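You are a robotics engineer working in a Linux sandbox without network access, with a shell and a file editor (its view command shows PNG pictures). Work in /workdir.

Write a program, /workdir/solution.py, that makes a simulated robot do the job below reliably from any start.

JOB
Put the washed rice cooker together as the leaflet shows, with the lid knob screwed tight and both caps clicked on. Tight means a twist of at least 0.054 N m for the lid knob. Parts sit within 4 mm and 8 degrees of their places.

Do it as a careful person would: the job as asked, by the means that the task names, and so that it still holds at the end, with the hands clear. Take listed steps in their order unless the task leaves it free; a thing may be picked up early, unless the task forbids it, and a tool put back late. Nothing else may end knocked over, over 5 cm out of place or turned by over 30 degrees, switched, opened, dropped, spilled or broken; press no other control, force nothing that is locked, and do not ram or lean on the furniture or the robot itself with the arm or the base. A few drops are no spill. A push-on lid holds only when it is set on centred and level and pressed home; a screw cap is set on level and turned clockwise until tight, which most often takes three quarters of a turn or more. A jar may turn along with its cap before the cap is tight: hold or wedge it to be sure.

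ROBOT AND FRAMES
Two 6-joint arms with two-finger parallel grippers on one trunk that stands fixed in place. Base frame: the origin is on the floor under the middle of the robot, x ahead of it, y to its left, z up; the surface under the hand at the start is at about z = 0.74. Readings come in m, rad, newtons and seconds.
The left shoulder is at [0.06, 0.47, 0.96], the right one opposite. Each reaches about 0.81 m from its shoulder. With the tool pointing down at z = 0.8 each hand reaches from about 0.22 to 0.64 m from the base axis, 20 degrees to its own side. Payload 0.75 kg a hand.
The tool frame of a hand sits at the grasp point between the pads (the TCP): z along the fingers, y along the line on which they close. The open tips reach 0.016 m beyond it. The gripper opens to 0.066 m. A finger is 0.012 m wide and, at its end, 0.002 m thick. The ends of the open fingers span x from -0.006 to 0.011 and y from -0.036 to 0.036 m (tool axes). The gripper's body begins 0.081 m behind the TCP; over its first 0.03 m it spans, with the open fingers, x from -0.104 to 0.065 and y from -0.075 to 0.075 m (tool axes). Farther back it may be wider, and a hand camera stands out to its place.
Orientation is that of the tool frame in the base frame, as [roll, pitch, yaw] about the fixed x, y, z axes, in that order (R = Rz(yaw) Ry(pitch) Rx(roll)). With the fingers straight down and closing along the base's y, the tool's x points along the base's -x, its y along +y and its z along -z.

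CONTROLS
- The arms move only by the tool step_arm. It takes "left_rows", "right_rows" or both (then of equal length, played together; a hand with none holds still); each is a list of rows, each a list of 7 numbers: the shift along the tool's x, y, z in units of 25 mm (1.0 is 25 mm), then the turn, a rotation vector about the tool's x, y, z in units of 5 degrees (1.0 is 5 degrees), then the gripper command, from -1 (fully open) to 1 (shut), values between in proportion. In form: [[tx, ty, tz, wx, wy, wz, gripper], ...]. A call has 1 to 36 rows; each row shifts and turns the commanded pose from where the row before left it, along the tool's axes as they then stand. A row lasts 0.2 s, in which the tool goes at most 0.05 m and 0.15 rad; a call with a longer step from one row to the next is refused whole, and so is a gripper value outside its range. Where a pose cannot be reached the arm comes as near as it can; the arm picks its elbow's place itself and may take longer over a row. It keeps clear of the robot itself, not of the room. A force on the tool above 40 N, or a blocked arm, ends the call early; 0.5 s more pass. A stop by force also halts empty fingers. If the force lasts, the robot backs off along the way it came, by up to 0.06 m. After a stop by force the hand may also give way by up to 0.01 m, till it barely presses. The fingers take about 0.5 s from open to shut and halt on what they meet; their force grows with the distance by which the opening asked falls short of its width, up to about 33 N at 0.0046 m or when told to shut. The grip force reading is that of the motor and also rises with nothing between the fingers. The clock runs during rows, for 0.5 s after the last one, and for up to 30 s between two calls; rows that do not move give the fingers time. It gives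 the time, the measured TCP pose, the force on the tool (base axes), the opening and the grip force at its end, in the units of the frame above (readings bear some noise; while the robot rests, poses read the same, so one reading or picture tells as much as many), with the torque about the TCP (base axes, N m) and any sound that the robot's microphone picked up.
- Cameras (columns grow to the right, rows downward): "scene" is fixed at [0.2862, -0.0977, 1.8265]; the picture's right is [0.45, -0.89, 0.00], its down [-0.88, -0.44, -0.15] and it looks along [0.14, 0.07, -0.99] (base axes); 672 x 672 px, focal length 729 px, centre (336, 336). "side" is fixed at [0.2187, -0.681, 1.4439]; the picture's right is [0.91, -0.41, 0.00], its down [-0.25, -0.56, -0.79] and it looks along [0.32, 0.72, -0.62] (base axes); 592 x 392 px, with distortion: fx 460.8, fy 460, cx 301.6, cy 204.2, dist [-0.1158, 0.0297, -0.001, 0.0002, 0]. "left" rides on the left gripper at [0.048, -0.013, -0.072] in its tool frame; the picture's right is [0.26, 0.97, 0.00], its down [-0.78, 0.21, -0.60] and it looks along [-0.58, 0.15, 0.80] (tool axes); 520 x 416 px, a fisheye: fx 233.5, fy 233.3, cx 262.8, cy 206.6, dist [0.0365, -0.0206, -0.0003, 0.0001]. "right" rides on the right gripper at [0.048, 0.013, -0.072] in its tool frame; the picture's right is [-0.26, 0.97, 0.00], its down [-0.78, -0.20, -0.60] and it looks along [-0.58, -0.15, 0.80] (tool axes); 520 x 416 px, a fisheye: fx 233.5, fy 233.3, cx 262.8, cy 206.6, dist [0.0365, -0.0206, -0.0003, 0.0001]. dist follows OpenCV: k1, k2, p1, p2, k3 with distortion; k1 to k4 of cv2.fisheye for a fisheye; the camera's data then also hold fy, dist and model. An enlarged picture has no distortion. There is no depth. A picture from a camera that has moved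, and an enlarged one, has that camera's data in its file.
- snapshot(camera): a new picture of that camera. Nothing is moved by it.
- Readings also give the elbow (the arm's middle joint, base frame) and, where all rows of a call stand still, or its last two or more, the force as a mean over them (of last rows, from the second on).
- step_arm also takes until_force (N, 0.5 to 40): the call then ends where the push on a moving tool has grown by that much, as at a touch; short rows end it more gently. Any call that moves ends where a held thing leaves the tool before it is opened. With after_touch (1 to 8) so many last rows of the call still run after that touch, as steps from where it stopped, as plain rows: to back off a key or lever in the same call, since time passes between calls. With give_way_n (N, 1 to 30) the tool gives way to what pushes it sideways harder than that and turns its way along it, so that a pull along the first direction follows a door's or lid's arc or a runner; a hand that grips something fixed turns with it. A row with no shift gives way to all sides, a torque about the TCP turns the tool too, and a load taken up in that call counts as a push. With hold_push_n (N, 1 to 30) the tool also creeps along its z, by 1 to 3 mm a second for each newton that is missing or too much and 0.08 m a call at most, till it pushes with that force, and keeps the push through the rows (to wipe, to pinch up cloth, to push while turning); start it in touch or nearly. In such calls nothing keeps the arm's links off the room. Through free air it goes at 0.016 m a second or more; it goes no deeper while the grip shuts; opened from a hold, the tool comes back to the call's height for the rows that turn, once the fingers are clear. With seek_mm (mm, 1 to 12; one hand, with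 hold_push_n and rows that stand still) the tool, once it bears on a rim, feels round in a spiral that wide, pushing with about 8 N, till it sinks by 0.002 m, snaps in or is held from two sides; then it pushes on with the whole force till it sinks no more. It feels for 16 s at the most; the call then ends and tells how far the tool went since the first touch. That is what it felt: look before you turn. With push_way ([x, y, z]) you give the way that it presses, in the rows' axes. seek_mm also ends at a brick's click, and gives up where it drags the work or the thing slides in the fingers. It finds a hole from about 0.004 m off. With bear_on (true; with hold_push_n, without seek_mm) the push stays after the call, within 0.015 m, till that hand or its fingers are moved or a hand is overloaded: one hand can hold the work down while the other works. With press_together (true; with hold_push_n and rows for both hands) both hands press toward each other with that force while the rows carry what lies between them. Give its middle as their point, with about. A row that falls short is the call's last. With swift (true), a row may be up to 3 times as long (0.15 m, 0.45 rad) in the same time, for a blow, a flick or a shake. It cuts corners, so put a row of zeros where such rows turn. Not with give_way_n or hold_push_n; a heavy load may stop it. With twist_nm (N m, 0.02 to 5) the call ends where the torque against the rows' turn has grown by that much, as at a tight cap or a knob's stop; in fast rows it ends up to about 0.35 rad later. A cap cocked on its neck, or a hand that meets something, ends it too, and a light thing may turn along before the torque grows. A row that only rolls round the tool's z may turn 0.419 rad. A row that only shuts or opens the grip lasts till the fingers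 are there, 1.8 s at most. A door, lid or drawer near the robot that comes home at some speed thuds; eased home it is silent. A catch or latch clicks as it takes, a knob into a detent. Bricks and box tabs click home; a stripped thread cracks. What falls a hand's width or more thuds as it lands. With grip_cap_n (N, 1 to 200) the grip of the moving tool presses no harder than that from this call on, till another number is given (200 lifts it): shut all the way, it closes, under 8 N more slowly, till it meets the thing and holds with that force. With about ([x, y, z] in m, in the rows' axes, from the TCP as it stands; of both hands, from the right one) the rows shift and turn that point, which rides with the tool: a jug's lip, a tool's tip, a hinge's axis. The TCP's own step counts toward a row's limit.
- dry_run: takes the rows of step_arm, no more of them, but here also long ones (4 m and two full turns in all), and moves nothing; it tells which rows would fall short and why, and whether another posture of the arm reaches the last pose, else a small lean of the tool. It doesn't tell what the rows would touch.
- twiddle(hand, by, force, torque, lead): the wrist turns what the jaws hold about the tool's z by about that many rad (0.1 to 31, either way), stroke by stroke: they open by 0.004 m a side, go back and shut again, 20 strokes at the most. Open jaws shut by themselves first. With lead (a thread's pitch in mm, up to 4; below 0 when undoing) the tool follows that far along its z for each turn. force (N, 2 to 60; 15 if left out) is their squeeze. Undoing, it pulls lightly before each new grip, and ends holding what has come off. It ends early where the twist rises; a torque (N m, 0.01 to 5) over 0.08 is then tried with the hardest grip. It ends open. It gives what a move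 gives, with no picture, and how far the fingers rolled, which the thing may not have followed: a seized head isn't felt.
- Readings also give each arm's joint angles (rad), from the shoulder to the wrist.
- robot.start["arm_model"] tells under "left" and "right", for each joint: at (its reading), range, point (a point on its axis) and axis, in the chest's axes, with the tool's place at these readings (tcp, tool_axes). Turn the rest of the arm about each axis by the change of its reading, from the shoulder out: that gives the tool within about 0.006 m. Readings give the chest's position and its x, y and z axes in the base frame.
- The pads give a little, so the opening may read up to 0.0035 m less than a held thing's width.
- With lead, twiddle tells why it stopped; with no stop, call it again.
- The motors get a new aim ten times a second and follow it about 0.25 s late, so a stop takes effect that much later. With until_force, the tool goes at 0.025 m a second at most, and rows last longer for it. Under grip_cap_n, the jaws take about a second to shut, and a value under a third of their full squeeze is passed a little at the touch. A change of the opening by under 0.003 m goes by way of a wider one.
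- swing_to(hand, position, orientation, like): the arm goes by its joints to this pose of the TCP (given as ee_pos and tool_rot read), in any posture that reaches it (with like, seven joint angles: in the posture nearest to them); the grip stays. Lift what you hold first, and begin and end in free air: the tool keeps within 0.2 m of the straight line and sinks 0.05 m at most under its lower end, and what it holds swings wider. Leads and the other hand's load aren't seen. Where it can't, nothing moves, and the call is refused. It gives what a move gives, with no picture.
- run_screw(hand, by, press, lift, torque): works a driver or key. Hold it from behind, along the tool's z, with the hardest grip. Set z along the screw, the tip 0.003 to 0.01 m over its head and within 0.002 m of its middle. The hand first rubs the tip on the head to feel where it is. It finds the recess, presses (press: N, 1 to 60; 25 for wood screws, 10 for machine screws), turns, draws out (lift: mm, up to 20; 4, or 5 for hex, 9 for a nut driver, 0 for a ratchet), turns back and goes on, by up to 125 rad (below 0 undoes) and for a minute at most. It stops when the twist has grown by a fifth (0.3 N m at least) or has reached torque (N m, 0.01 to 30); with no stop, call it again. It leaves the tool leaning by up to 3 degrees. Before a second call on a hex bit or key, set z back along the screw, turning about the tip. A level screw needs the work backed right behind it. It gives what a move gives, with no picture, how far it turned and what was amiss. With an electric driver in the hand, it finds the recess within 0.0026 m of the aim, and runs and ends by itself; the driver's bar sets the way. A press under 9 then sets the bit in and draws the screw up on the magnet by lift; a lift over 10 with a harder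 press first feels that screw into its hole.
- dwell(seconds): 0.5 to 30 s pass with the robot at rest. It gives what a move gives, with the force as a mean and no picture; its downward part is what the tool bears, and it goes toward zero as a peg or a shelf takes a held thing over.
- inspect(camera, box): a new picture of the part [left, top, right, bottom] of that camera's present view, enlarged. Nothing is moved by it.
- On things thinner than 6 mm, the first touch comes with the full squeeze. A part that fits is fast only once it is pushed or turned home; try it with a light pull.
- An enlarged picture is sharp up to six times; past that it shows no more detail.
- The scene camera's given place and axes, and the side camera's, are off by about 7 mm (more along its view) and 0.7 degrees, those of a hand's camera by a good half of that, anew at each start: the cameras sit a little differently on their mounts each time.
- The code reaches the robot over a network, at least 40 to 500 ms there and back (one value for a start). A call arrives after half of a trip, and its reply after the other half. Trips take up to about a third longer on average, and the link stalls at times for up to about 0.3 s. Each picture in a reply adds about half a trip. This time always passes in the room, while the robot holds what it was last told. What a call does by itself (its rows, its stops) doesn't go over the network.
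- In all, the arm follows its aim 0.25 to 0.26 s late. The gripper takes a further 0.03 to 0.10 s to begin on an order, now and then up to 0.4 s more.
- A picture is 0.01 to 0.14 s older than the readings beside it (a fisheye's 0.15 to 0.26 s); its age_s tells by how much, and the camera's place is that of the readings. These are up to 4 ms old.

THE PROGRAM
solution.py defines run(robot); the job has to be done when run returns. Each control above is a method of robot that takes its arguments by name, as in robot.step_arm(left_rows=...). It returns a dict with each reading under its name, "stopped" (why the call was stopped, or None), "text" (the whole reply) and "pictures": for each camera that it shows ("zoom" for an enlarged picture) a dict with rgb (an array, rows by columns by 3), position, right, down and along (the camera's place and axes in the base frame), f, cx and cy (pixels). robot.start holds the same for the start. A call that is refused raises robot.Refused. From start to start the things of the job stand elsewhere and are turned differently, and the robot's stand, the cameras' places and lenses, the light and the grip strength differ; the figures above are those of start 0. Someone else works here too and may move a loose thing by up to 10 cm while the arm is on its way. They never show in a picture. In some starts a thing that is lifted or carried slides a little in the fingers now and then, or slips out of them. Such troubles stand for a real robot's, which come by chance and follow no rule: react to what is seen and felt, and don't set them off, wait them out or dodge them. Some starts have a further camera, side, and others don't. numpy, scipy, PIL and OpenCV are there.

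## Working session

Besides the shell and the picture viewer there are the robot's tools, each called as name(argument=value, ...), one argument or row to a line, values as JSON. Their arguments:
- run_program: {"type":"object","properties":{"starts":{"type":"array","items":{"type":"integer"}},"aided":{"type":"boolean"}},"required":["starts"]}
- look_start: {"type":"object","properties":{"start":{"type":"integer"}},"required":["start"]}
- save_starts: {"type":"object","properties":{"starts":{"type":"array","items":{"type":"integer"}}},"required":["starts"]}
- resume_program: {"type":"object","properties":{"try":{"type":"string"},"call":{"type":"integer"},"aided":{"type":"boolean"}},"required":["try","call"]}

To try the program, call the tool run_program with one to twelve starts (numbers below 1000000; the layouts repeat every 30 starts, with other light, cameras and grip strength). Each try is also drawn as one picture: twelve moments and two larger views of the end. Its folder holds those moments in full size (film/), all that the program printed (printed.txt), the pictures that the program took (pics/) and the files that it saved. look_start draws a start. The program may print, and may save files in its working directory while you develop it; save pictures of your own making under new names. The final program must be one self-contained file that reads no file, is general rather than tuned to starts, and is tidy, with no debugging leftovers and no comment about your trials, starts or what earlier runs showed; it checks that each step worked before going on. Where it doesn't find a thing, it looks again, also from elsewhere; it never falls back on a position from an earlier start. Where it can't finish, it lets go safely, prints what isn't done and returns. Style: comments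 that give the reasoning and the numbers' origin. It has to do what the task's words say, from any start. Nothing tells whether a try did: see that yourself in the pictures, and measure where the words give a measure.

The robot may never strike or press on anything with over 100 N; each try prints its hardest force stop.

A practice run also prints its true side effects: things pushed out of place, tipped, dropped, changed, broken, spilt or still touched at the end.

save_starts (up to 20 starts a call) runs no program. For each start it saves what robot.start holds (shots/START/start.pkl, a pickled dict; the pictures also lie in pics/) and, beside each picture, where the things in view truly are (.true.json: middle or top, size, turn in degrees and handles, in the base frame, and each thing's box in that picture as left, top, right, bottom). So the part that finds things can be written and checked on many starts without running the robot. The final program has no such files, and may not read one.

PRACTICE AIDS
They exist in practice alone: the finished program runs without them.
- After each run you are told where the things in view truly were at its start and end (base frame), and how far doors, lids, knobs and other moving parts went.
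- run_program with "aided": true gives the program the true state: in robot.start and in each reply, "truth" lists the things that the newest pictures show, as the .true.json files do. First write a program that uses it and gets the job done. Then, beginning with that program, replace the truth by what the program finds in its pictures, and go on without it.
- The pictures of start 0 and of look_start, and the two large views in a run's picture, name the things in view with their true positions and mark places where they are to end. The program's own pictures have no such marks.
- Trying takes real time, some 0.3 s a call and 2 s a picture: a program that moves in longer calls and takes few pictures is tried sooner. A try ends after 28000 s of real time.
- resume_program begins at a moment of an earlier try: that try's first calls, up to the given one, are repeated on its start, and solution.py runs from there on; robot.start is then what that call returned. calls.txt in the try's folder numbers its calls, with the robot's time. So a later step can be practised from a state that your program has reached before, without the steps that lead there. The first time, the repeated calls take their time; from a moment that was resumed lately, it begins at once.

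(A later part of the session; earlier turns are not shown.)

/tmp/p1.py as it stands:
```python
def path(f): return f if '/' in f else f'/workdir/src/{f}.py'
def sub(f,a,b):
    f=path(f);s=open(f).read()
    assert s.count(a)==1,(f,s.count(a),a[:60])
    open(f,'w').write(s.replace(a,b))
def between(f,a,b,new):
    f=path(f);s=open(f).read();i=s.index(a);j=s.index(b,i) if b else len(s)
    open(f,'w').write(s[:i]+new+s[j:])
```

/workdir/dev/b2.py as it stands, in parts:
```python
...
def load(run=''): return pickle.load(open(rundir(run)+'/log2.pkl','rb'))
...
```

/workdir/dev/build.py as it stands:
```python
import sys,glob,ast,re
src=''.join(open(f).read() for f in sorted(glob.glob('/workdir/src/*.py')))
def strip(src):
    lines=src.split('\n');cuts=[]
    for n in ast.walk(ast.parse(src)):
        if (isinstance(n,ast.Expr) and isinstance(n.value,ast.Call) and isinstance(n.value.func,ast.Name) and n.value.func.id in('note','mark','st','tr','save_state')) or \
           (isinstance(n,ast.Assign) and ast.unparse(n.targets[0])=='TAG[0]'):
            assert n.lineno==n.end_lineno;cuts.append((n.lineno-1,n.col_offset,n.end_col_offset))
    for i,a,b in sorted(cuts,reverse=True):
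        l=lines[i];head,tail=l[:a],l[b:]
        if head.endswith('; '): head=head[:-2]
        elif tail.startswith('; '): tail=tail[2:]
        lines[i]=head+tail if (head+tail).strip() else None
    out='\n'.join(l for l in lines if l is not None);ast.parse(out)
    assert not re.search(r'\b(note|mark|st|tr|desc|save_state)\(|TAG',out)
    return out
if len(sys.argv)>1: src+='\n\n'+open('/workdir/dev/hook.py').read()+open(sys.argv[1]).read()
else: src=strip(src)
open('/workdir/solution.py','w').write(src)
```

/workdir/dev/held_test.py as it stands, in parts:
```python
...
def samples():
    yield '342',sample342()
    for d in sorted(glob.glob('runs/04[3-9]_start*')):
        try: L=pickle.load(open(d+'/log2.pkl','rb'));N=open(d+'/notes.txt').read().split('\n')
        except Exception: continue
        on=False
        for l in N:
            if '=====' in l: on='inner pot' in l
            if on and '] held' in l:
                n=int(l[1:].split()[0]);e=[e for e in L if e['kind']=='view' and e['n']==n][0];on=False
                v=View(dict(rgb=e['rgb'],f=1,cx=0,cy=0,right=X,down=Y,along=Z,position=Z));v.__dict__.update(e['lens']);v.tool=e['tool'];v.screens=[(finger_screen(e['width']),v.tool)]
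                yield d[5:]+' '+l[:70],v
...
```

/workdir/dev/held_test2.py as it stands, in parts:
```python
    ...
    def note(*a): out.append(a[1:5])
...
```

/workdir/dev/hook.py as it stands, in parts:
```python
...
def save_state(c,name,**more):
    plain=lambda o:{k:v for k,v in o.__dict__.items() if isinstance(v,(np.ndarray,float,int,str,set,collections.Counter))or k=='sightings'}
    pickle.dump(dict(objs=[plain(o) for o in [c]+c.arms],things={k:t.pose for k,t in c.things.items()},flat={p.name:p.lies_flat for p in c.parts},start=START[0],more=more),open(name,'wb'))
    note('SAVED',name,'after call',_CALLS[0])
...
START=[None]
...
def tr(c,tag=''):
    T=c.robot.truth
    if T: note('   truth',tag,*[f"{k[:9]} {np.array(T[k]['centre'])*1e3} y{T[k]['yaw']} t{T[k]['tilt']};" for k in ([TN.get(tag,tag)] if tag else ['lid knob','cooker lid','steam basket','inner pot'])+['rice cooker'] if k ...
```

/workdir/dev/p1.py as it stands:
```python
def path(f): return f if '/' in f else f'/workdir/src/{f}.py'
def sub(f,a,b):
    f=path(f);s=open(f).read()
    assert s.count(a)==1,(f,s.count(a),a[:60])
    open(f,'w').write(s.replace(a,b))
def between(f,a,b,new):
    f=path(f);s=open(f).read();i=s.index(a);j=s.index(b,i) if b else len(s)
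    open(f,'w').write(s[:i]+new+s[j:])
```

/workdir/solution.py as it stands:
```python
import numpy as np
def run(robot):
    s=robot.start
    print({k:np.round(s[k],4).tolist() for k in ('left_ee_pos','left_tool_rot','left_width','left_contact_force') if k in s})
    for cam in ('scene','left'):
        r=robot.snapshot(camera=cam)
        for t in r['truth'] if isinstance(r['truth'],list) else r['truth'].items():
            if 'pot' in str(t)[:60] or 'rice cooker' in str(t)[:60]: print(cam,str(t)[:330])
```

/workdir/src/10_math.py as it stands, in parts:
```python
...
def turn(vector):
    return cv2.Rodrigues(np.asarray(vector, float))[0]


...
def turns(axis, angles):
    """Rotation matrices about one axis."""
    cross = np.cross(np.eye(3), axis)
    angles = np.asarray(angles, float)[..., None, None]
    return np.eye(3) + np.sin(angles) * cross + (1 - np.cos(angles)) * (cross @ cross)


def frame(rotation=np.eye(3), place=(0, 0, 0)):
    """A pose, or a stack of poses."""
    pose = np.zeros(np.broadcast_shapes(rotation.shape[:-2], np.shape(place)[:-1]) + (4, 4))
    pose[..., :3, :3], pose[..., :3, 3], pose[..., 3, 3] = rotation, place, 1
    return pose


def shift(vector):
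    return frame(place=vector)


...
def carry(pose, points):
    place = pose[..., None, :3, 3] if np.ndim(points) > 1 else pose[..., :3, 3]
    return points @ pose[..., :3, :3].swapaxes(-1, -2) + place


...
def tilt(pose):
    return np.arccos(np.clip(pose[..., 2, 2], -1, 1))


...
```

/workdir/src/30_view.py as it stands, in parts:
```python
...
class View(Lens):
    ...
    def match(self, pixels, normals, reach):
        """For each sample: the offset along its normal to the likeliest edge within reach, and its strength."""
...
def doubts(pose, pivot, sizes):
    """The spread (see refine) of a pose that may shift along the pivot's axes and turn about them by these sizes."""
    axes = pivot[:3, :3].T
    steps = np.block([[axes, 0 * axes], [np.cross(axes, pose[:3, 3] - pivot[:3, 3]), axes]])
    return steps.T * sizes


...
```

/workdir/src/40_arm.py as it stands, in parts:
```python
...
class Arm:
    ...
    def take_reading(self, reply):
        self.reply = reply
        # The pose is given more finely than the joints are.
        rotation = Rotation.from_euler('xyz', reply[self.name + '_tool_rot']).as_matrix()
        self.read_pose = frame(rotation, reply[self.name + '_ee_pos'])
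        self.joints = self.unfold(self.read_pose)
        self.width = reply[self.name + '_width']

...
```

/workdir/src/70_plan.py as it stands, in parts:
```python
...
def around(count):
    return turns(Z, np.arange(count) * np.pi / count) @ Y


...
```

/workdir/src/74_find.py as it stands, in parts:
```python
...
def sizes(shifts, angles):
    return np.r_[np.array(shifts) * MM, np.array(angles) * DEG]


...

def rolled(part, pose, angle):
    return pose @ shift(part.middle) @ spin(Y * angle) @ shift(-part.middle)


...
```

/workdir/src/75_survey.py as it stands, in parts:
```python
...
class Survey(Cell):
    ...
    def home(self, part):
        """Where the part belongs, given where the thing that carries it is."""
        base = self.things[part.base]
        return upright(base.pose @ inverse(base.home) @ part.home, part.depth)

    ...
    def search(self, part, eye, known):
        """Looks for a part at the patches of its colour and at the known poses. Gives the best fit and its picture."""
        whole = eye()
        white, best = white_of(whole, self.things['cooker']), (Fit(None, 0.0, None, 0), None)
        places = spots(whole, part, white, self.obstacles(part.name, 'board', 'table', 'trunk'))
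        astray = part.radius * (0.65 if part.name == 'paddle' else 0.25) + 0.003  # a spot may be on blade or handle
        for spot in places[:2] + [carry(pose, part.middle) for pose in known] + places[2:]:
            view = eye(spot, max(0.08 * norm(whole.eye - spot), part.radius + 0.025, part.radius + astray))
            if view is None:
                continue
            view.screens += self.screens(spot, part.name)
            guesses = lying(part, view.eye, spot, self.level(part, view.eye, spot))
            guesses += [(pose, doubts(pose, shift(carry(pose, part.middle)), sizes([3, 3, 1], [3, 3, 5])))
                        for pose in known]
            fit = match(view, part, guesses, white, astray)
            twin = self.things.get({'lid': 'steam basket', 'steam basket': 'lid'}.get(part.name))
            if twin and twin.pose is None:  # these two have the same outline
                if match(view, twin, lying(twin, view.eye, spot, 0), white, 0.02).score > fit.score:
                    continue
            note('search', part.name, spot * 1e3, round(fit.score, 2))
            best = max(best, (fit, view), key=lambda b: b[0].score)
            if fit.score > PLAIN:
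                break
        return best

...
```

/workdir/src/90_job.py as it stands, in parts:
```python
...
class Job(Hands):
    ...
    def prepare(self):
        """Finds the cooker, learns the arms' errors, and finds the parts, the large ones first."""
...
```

```bash
cd /workdir && python3 - <<'E'
exec(open('/workdir/dev/p1.py').read())
sub('74_find',"""def rolled(part, pose, angle):""","""def askew(part, home):
    \"\"\"Guesses (pose, doubts) at how a round part may have stuck half way into its place.\"\"\"
    middle, lean = carry(home, part.middle) + Z * part.depth / 2, 0.47 * part.depth / part.high[0]
    poses = [frame(turn(axis * lean), middle) @ shift(-part.middle) for axis in around(12)]
    return [(pose, doubts(pose, shift(middle), sizes([4, 4, 4], [8, 8, 1]))) for pose in poses]


def rolled(part, pose, angle):""")
sub('75_survey',"""                        for pose in known]
            fit = match(""","""                        for pose in known]
            if known and part.name in ('inner pot', 'steam basket'):
                guesses += askew(part, self.home(part))
            fit = match(""")
E
grep -n "def around" -A4 src/*.py
cat > exp/e21.py <<'E'
def experiment(robot):
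    now=robot.start;robot.start=START[0]=pickle.load(open('/workdir/shots/342/start.pkl','rb'))
    c=Job(robot);robot.start=now
    for a in c.arms: a.take_reading(now);a.lead=a.sag(a.joints)
    c.tried.update(['switch cap','drip cup','inner pot']);c.fast.add('switch cap')
    c.prepare()
    pot=c.things['inner pot']
    save_state(c,'s0.pkl')
    note('POT',None if pot.pose is None else (pot.centre*1e3,tilt(pot.pose)/DEG));tr(c,'inner pot')
    note('FIT',c.fit(pot,c.check));tr(c,'inner pot')
E
python3 dev/build.py exp/e21.py && echo ok
```

```text
src/70_plan.py:55:def around(count):
src/70_plan.py-56-    return turns(Z, np.arange(count) * np.pi / count) @ Y
src/70_plan.py-57-
src/70_plan.py-58-
src/70_plan.py-59-def make_parts():
ok
```

resume_program(
  try="057_start342",
  call=198,
  aided=true,
)

```text
start 342: the program ran to its end; ended at 561 s after 120 calls; force stops 0; side effects: none; picture: runs/061_start342/film.png
truly, at the start (base frame, m): inner pot middle [0.536, 0.229, 0.789], turned -90.0 degrees; steam basket middle [0.369, 0.229, 0.768], turned -90.0 degrees; cooker lid middle [0.513, -0.223, 0.769], turned -171.0 degrees; drip cup middle [0.288, 0.076, 0.769], turned -74.0 degrees; paddle holder middle [0.318, -0.178, 0.771], turned -102.0 degrees; rice paddle middle [0.356, -0.272, 0.824], turned -90.0 degrees; lid knob middle [0.273, 0.02, 0.756], turned -42.0 degrees; vent cap middle [0.308, -0.103, 0.757], turned 102.0 degrees; switch cap middle [0.342, 0.134, 0.757], turned -166.0 degrees; rice cooker middle [0.501, 0.015, 0.802], turned -90.0 degrees; walnut board middle [0.451, 0.004, 0.761], turned -90.0 degrees; mirin flask middle [0.391, -0.405, 0.756], turned -94.0 degrees; tamari flask middle [0.316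, -0.405, 0.756], turned -87.0 degrees; starch packet middle [0.471, -0.403, 0.758], turned -85.0 degrees; sesame tin middle [0.556, -0.36, 0.759], turned -82.0 degrees; ginger tin middle [0.561, -0.44, 0.76], turned -102.0 degrees
truly, at the end (base frame, m): inner pot middle [0.514, 0.004, 0.834], turned -45.0 degrees; steam basket middle [0.369, 0.229, 0.768], turned -90.0 degrees; cooker lid middle [0.513, -0.223, 0.769], turned -171.0 degrees; drip cup middle [0.511, 0.103, 0.819], turned -88.0 degrees; paddle holder middle [0.318, -0.179, 0.771], turned -102.0 degrees; rice paddle middle [0.356, -0.272, 0.824], turned -90.0 degrees; lid knob middle [0.273, 0.019, 0.756], turned -42.0 degrees; vent cap middle [0.308, -0.103, 0.757], turned 102.0 degrees; switch cap middle [0.418, 0.0, 0.801], turned -89.0 degrees; rice cooker middle [0.5, 0.014, 0.802], turned -88.0 degrees; walnut board middle [0.451, 0.004, 0.761], turned -90.0 degrees; green teacup middle [0.674, 0.139, 0.773], turned -90.0 degrees; white cruet middle [0.666, 0.219, 0.778], turned -50.0 degrees; tamari flask middle [0.316, -0.405, 0.756], turned -87.0 degrees; mirin flask middle [0.391, -0.405, 0.756], turned -94.0 degrees; brown carton left bottom flap middle [0.336, -0.575, 0.748], turned to 0.0 degrees (shut 90.0, open 0.0)
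truly, parts that move: brown carton left bottom flap turns from 90 (shut) to 0 (open) degrees: 0 at the start, 0 to 0 on the way, 0 at the end; brown carton front bottom flap turns from 90 (shut) to 0 (open) degrees: 0 at the start, 0 to 0 on the way, 0 at the end; brown carton left wall turns from 90 (shut) to 0 (open) degrees: 2 at the start, 2 to 2 on the way, 2 at the end
```

```bash
cd /workdir; d=$(ls -d runs/060*); grep -v "sink\|>>" $d/notes.txt | cut -c1-190 | tail -70
```

```text
ls: cannot access 'runs/060*': No such file or directory
grep: /notes.txt: No such file or directory
```

```bash
cd /workdir && grep -v "sink\|>>" runs/061_start342/notes.txt | cut -c1-190 | tail -48
```

```text
[47 221s] right look [ 1.3  0.9  0.7 -0.8  1.6  2. ] 0.35 [-0.4  1.9  1.  -0.5 -7.8 16.3]
[50 231s] right look [ 0.3  0.9  0.8  0.9  1.5 -1.3] 0.32 [ 2.7  0.2  0.9 -3.9 -7.7 -8.2]
[53 240s] right look [ 1.2  0.3  1.8 -1.   0.8  1.9] 0.35 [ 1.5  0.7  1.3  4.  -1.5 -3.2]
[56 249s] right look [ 0.4  0.3  1.6  1.   0.9 -1.9] 0.34 [-1.5 -0.3 -0.3 -0.7  7.3  6.4]
[56 249s] [-44.   -3.   -1.5  54.7  36.6   8.4   2.5  -3.9  -6.7   2.6  -2.6  -0.5   5.7  -0.1  -1.1   1.1   0.2  -0.8  -0.6   3.    0.5]
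[56 249s] [[ 0.3 -0.2 -0.3  1.3  1.4  1.6]
 [-0.2 -0.   0.  -2.4 -0.3  0.9]
 [-0.4  0.   0.5 -2.1 -2.9 -3.5]
 [ 0.1  0.1 -0.   2.1  0.4 -1. ]
 [ 0.9 -0.1  0.2 -1.1  4.1  4.2]]
[59 257s] search inner pot [42.  12.  46.8] 0.41
[61 260s] search paddle [-162.  -272.    88.2] 0.44
[63 263s] search lid [  -8.  -224.    22.8] 0.5
[65 266s] search steam basket [-142.   226.    21.6] 0.56
[67 270s] search paddle holder [-198.  -184.    25.2] 0.55
[67 270s] mouth paddle holder facing 0.98 106 0.84
[69 274s] search drip cup [128.  360.   22.8] 0.09
[70 277s] search drip cup [ 12.  104.   22.8] 0.56
[70 277s] mouth drip cup facing 0.96 86 0.82
[72 281s] search lid knob [-244.    18.    13.2] 0.75
[72 281s] hole lid knob [ 0.4 -0.  -0.9] sight 0.96 dark -0.11
[74 284s] search switch cap [-30.  346.    8.8] 0.23
[75 286s] search switch cap [-70.  346.    8.8] 0.05
[76 289s] search switch cap [-96.4   0.   49.5] 0.82
[76 289s] hole switch cap [-0. -0. -1.] sight 0.97 dark -0.01
[78 293s] hole switch cap [ 1.  0. -0.] sight 0.57 dark -0.02
[81 302s] hole switch cap [-1. -0.  0.] sight 0.13 dark -0.10
[84 310s] search vent cap [-208.  -106.     8.4] 0.73
[84 310s] hole vent cap [ 0. -0. -1.] sight 0.99 dark 0.00
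[84 310s] SAVED s0.pkl after call 84
[84 310s] POT (array([  2.9,   4.4, 118.4]), np.float64(23.590872265688354))
[84 310s]    truth inner pot inner pot [517.   8. 870.] y-15.0 t23; rice cook [500.  14. 802.] y-88.0 t0;
[85 311s] cooker 0.41 [-0.2 -0.1 -0.  -0.   0.  26.3]
[86 312s] check inner pot 0.45 [-0.   0.   0.  -0.1  0.2 -1.2]
[86 313s] ===== inner pot Lw7:24@-86>12@-43
[88 318s] look inner pot 0.52 174 [ 0.4 -1.1 -0.3 -1.4  3.3 -1. ]
[93 325s] pick miss [ 0.3  0.5 -1.4  3.3  2.1 -2.4]
[94 327s] shut pad [-49.9  32.  151.1] w 5.4 gf 28 F [ 2.  -2.2  3.8] M [17. 10.  0.]
[95 334s] lifted pad [-49.4  33.8 218.5] w 5.4 gf 28 F [-7.1  6.4 -5. ] M [-4. -7.  4.]
[103 351s] held 0.56 152 0.56 152 [  1.    4.9  -1.9 -69.   18.3  10. ]
[103 351s] base cooker 0.49 645 [ -0.4  -1.2  -0.7  -3.8   4.2 -26.4]
[103 351s] room [0.4 0.4 0.4] free 4.2 elbow 0.99
[108 361s] peck 0 [0. 0.] hover [ -0.3   0.2 -62.8  11.7  12.6   2.6]
[118 383s] open pad [-43.   43.3 113.5] w 11.5 gf 0 F [-1.3  1.   0.7] M [ -9. -13.  -4.]
[120 387s] look inner pot 0.52 158 [-1.2  0.6 -1.3 -1.9  6.2 -0. ]
[120 387s] FIT True
[120 387s]    truth inner pot inner pot [514.   4. 834.] y-45.0 t0; rice cook [500.  14. 802.] y-88.0 t0;
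[120 387s] end
```

```bash
cd /workdir && python3 - <<'E'
exec(open('/workdir/dev/p1.py').read())
sub('74_find',"""    poses = [frame(turn(axis * lean), middle) @ shift(-part.middle) for axis in around(12)]
""","""    poses = [frame(turn(axis * lean), middle) @ shift(-part.middle) for axis in turns(Z, np.arange(12) * 30 * DEG) @ X]
""")
import glob,re,collections,numpy as np
R=collections.defaultdict(list)
for d in sorted(glob.glob('runs/04[3-9]_start*')):
    try: N=open(d+'/notes.txt').read().split('\n')
    except Exception: continue
    part=None
    for l in N:
        m=re.search(r'===== (.*?) [LR]w',l)
        if m: part=m.group(1);mv=l.split('=====')[1]
        m=re.search(r'\] held (\S+) (\d+) (\S+) (\d+) (.*)',l)
        if m and part: R[part].append((float(m.group(3)),int(m.group(4)),d[5:],l[:6],m.group(5),mv))
for p,v in R.items():
    s=np.array([x[0] for x in v]);print(p,len(s),'pcts',np.percentile(s,[0,5,25,50,100]))
    if p!='inner pot':
        for x in sorted(v)[:6]:
            if x[0]<0.38: print('    ',*x)
E
```

```text
switch cap 132 pcts [0.39   0.5455 0.63   0.69   0.83  ]
drip cup 61 pcts [0.45 0.48 0.54 0.58 0.67]
inner pot 29 pcts [0.25  0.318 0.5   0.52  0.57 ]
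steam basket 29 pcts [0.38  0.384 0.41  0.43  0.49 ]
lid 72 pcts [0.29   0.3255 0.38   0.42   0.58  ]
     0.29 260 049_start164 [349 5 [  4.2   0.    3.7   0.8 -11.7  -0.9]  lid Rw5:52@-30>52@63
     0.3 192 043_start139 [249 4 [-0.1  0.2  0.7 -9.7 -6.5 -2.9]  lid Rw5:59@44>60@48
     0.31 232 049_start164 [301 4 [0.3 0.1 0.1 2.4 1.6 3.8]  lid Rw5:52@-30>52@63
     0.32 290 049_start150 [342 4 [ 0.2  0.1  0.2 -0.6 -8.   5.6]  lid Rw5:34@-14>45@78 Lw5:30@-86>30@3
     0.33 286 046_start318 [290 3 [ -0.4   0.    0.8   7.2 -13.    6. ]  lid Rw5:30@32>30@119 Lw5:22@-75>22@15
     0.33 319 044_start120 [657 1 [ 3.6  0.1  3.6  1.6 -9.   7.9]  lid Rw5:34@-14>45@74 Lw5:30@-90>30@0
lid knob 58 pcts [0.44   0.4585 0.5025 0.55   0.61  ]
vent cap 57 pcts [0.46 0.51 0.57 0.61 0.83]
paddle holder 74 pcts [0.35 0.46 0.53 0.57 0.79]
     0.35 170 043_start139 [729 1 [  7.5  -0.5   3.5 -49.8 114.7 -70.5]  paddle holder Rw20:60@-15>60@0
     0.37 161 043_start139 [757 1 [  3.1   0.6  -0.2  -6.5 112.7   8.8]  paddle holder Rw20:60@-15>60@0
paddle 42 pcts [0.36  0.37  0.4   0.435 0.59 ]
     0.36 132 046_start318 [604 9 [ 3.3  0.1 -2.3 -9.2 12.4 13.2]  paddle Rw18:37@-90>37@88
     0.36 209 043_start137 [622 1 [ -2.4  -1.    0.5  31.3 -40.7  71.6]  paddle Rw9:14@2>15@-3
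     0.37 94 044_start148 [682 1 [ 0.1 -0.7  0.3  5.4  3.1  4.5]  paddle Rw9:38@179>37@0
     0.37 128 049_start159 [784 1 [-0.1 -0.5 -0.1  7.2  1.6 -1. ]  paddle Rw9:37@-179>37@0
     0.37 132 049_start163 [735 1 [ 1.5 -0.8  1.4 19.6 16.  -9.2]  paddle Rw9:44@0>45@0
     0.37 137 049_start168 [630 1 [ 1.1 -0.5  0.7 16.8 14.2 -9.8]  paddle Rw9:44@0>45@0
```

```bash
cd /workdir && python3 - <<'E'
import glob,re,collections,numpy as np
for key,pat in (('look',r'\] look (.*?) (0\.\d+) (\d+) (.*)'),('base',r'\] base (.*?) (0\.\d+) (\d+) (.*)'),('check',r'\] check (.*?) (0\.\d+)() (.*)')):
    R=collections.defaultdict(list)
    for d in sorted(glob.glob('runs/04[3-9]_start*')):
        try: N=open(d+'/notes.txt').read().split('\n')
        except Exception: continue
        for l in N:
            m=re.search(pat,l)
            if m: R[m.group(1)].append((float(m.group(2)),m.group(3),d[5:],l[:5],m.group(4)))
    print('==',key)
    for p,v in R.items():
        s=np.array([x[0] for x in v]);print(p,len(s),'pcts',np.percentile(s,[0,5,25,50,100]).round(2))
        for x in sorted(x for x in v if 0.2<=x[0]<0.32)[:4]: print('    ',*x)
E
```

```text
== look
switch cap 116 pcts [0.04 0.43 0.58 0.66 0.87]
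drip cup 66 pcts [0.03 0.5  0.55 0.59 0.67]
inner pot 59 pcts [0.4  0.43 0.49 0.53 0.63]
steam basket 59 pcts [0.07 0.4  0.47 0.5  0.58]
     0.3 456 044_start149 [211  [ 0.  -0.4 -0.8 -4.4 -3.5 -0. ]
lid 87 pcts [0.04 0.29 0.36 0.41 0.6 ]
     0.27 532 043_start134 [303  [-0.4 -0.3 -1.5  0.6  4.5 10.1]
     0.28 503 043_start139 [266  [ 0.3 -0.1 -1.   9.3  1.   7.3]
     0.29 560 043_start136 [287  [-0.2 -0.  -1.   3.   1.3 12.4]
     0.29 646 044_start120 [669  [ -0.   -0.3  -1.2  11.3   2.3 -13.7]
lid knob 269 pcts [0.34 0.42 0.47 0.5  0.59]
vent cap 58 pcts [0.39 0.43 0.52 0.55 0.86]
paddle holder 85 pcts [0.19 0.47 0.54 0.57 0.72]
paddle 55 pcts [0.2  0.23 0.35 0.4  0.61]
     0.2 208 043_start139 [987  [ -2.2 -14.5   2.6 -52.5  -0.5  50.9]
     0.21 408 044_start149 [732  [  3.7   8.7  -0.8  38.3  52.8 192.4]
     0.21 83 048_start321 [143  [ 10.3  72.2  -0.8  -5.  -73.4 -46.7]
     0.24 273 044_start144 [1085 [-3.6 10.2 -0.2 55.6  0.3 72.3]
== base
cooker 150 pcts [0.32 0.36 0.41 0.45 0.6 ]
inner pot 29 pcts [0.   0.   0.37 0.42 0.56]
     0.28 94 043_start134 [231  [-0.4  0.3  0.1  3.3  1.6 -0. ]
     0.31 98 043_start136 [235  [-0.4 -0.7 -1.1  1.  -7.   0. ]
steam basket 33 pcts [0.34 0.4  0.47 0.52 0.73]
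lid 57 pcts [0.25 0.28 0.35 0.39 0.68]
     0.25 336 043_start137 [501  [-0.2 -0.2 -0.2  2.8  2.   0. ]
     0.28 363 043_start134 [563  [ 0.3  0.2 -1.2  8.5 -2.8  2. ]
     0.28 401 049_start164 [648  [-0.6 -0.1 -0.4  1.9 -4.3 13.6]
     0.28 409 044_start145 [497  [-0.5 -0.3 -0.6  4.6 -2.1  0.2]
paddle holder 29 pcts [0.   0.16 0.47 0.52 0.7 ]
stand 2 pcts [0. 0. 0. 0. 0.]
== check
switch cap 56 pcts [0.52 0.54 0.62 0.69 0.82]
drip cup 57 pcts [0.   0.   0.56 0.61 0.69]
inner pot 29 pcts [0.38 0.39 0.41 0.43 0.62]
steam basket 29 pcts [0.46 0.46 0.5  0.52 0.58]
lid 31 pcts [0.45 0.46 0.5  0.54 0.65]
lid knob 56 pcts [0.06 0.44 0.53 0.56 0.66]
vent cap 54 pcts [0.32 0.46 0.5  0.53 0.69]
paddle holder 56 pcts [0.28 0.32 0.46 0.5  0.65]
     0.28  043_start141 [814  [ -0.5   0.8   0.   -1.8  -0.2 -49.7]
     0.3  044_start148 [718  [-0.7 -0.8 -0.   0.4  2.1 -0.5]
     0.3  046_start321 [711  [ 0.7  0.7 -0.   9.2 -0.8 15.9]
paddle 50 pcts [0.08 0.16 0.29 0.36 0.46]
     0.2  043_start142 [738  [ -1.9  -2.1   0.    2.1  -0.6 -26. ]
     0.21  043_start134 [788  [ -1.1   4.8  -0.    2.6  -2.4 -14.2]
     0.22  043_start139 [1000 [ -0.9  -2.9  -0.    2.   -0.7 -26.7]
     0.23  043_start137 [648  [-2.1 -1.3 -0.   4.1 -0.2 -7.7]
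```

```bash
cd /workdir && python3 dev/build.py && awk 'length>120' solution.py; python3 -c "import ast;ast.parse(open('solution.py').read())" && cp -r src bak/src_062 && cp solution.py bak/solution_062.py && diff bak/solution_057.py solution.py
```

```text
1467a1468,1474
> def askew(part, home):
>     """Guesses (pose, doubts) at how a round part may have stuck half way into its place."""
>     middle, lean = carry(home, part.middle) + Z * part.depth / 2, 0.47 * part.depth / part.high[0]
>     poses = [frame(turn(axis * lean), middle) @ shift(-part.middle) for axis in turns(Z, np.arange(12) * 30 * DEG) @ X]
>     return [(pose, doubts(pose, shift(middle), sizes([4, 4, 4], [8, 8, 1]))) for pose in poses]
> 
> 
1620a1628,1629
>             if known and part.name in ('inner pot', 'steam basket'):
>                 guesses += askew(part, self.home(part))
1854a1864,1865
>         if part.name == 'inner pot':  # lifted by its rim, it sags by 2 to 10 degrees
>             off[3] = 6 * DEG * np.sign(move.grasp[:3, 1] @ move.grasp[:3, 3])
1870c1881,1882
<         pads = view.tool @ shift(PAD)
---
>         pads, sags = view.tool @ shift(PAD), held.name == 'inner pot'
>         spread = sizes([1.5, 1 if sags else 0.4, 1.5], [5 if sags else 2, 5, 2])
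1874c1886
<             return refine([view], held.shape, pose, doubts(pose, pads, sizes([1.5, 0.4, 1.5], [2, 5, 2])), reaches)
---
>             return refine([view], held.shape, pose, doubts(pose, pads, spread), reaches)
```

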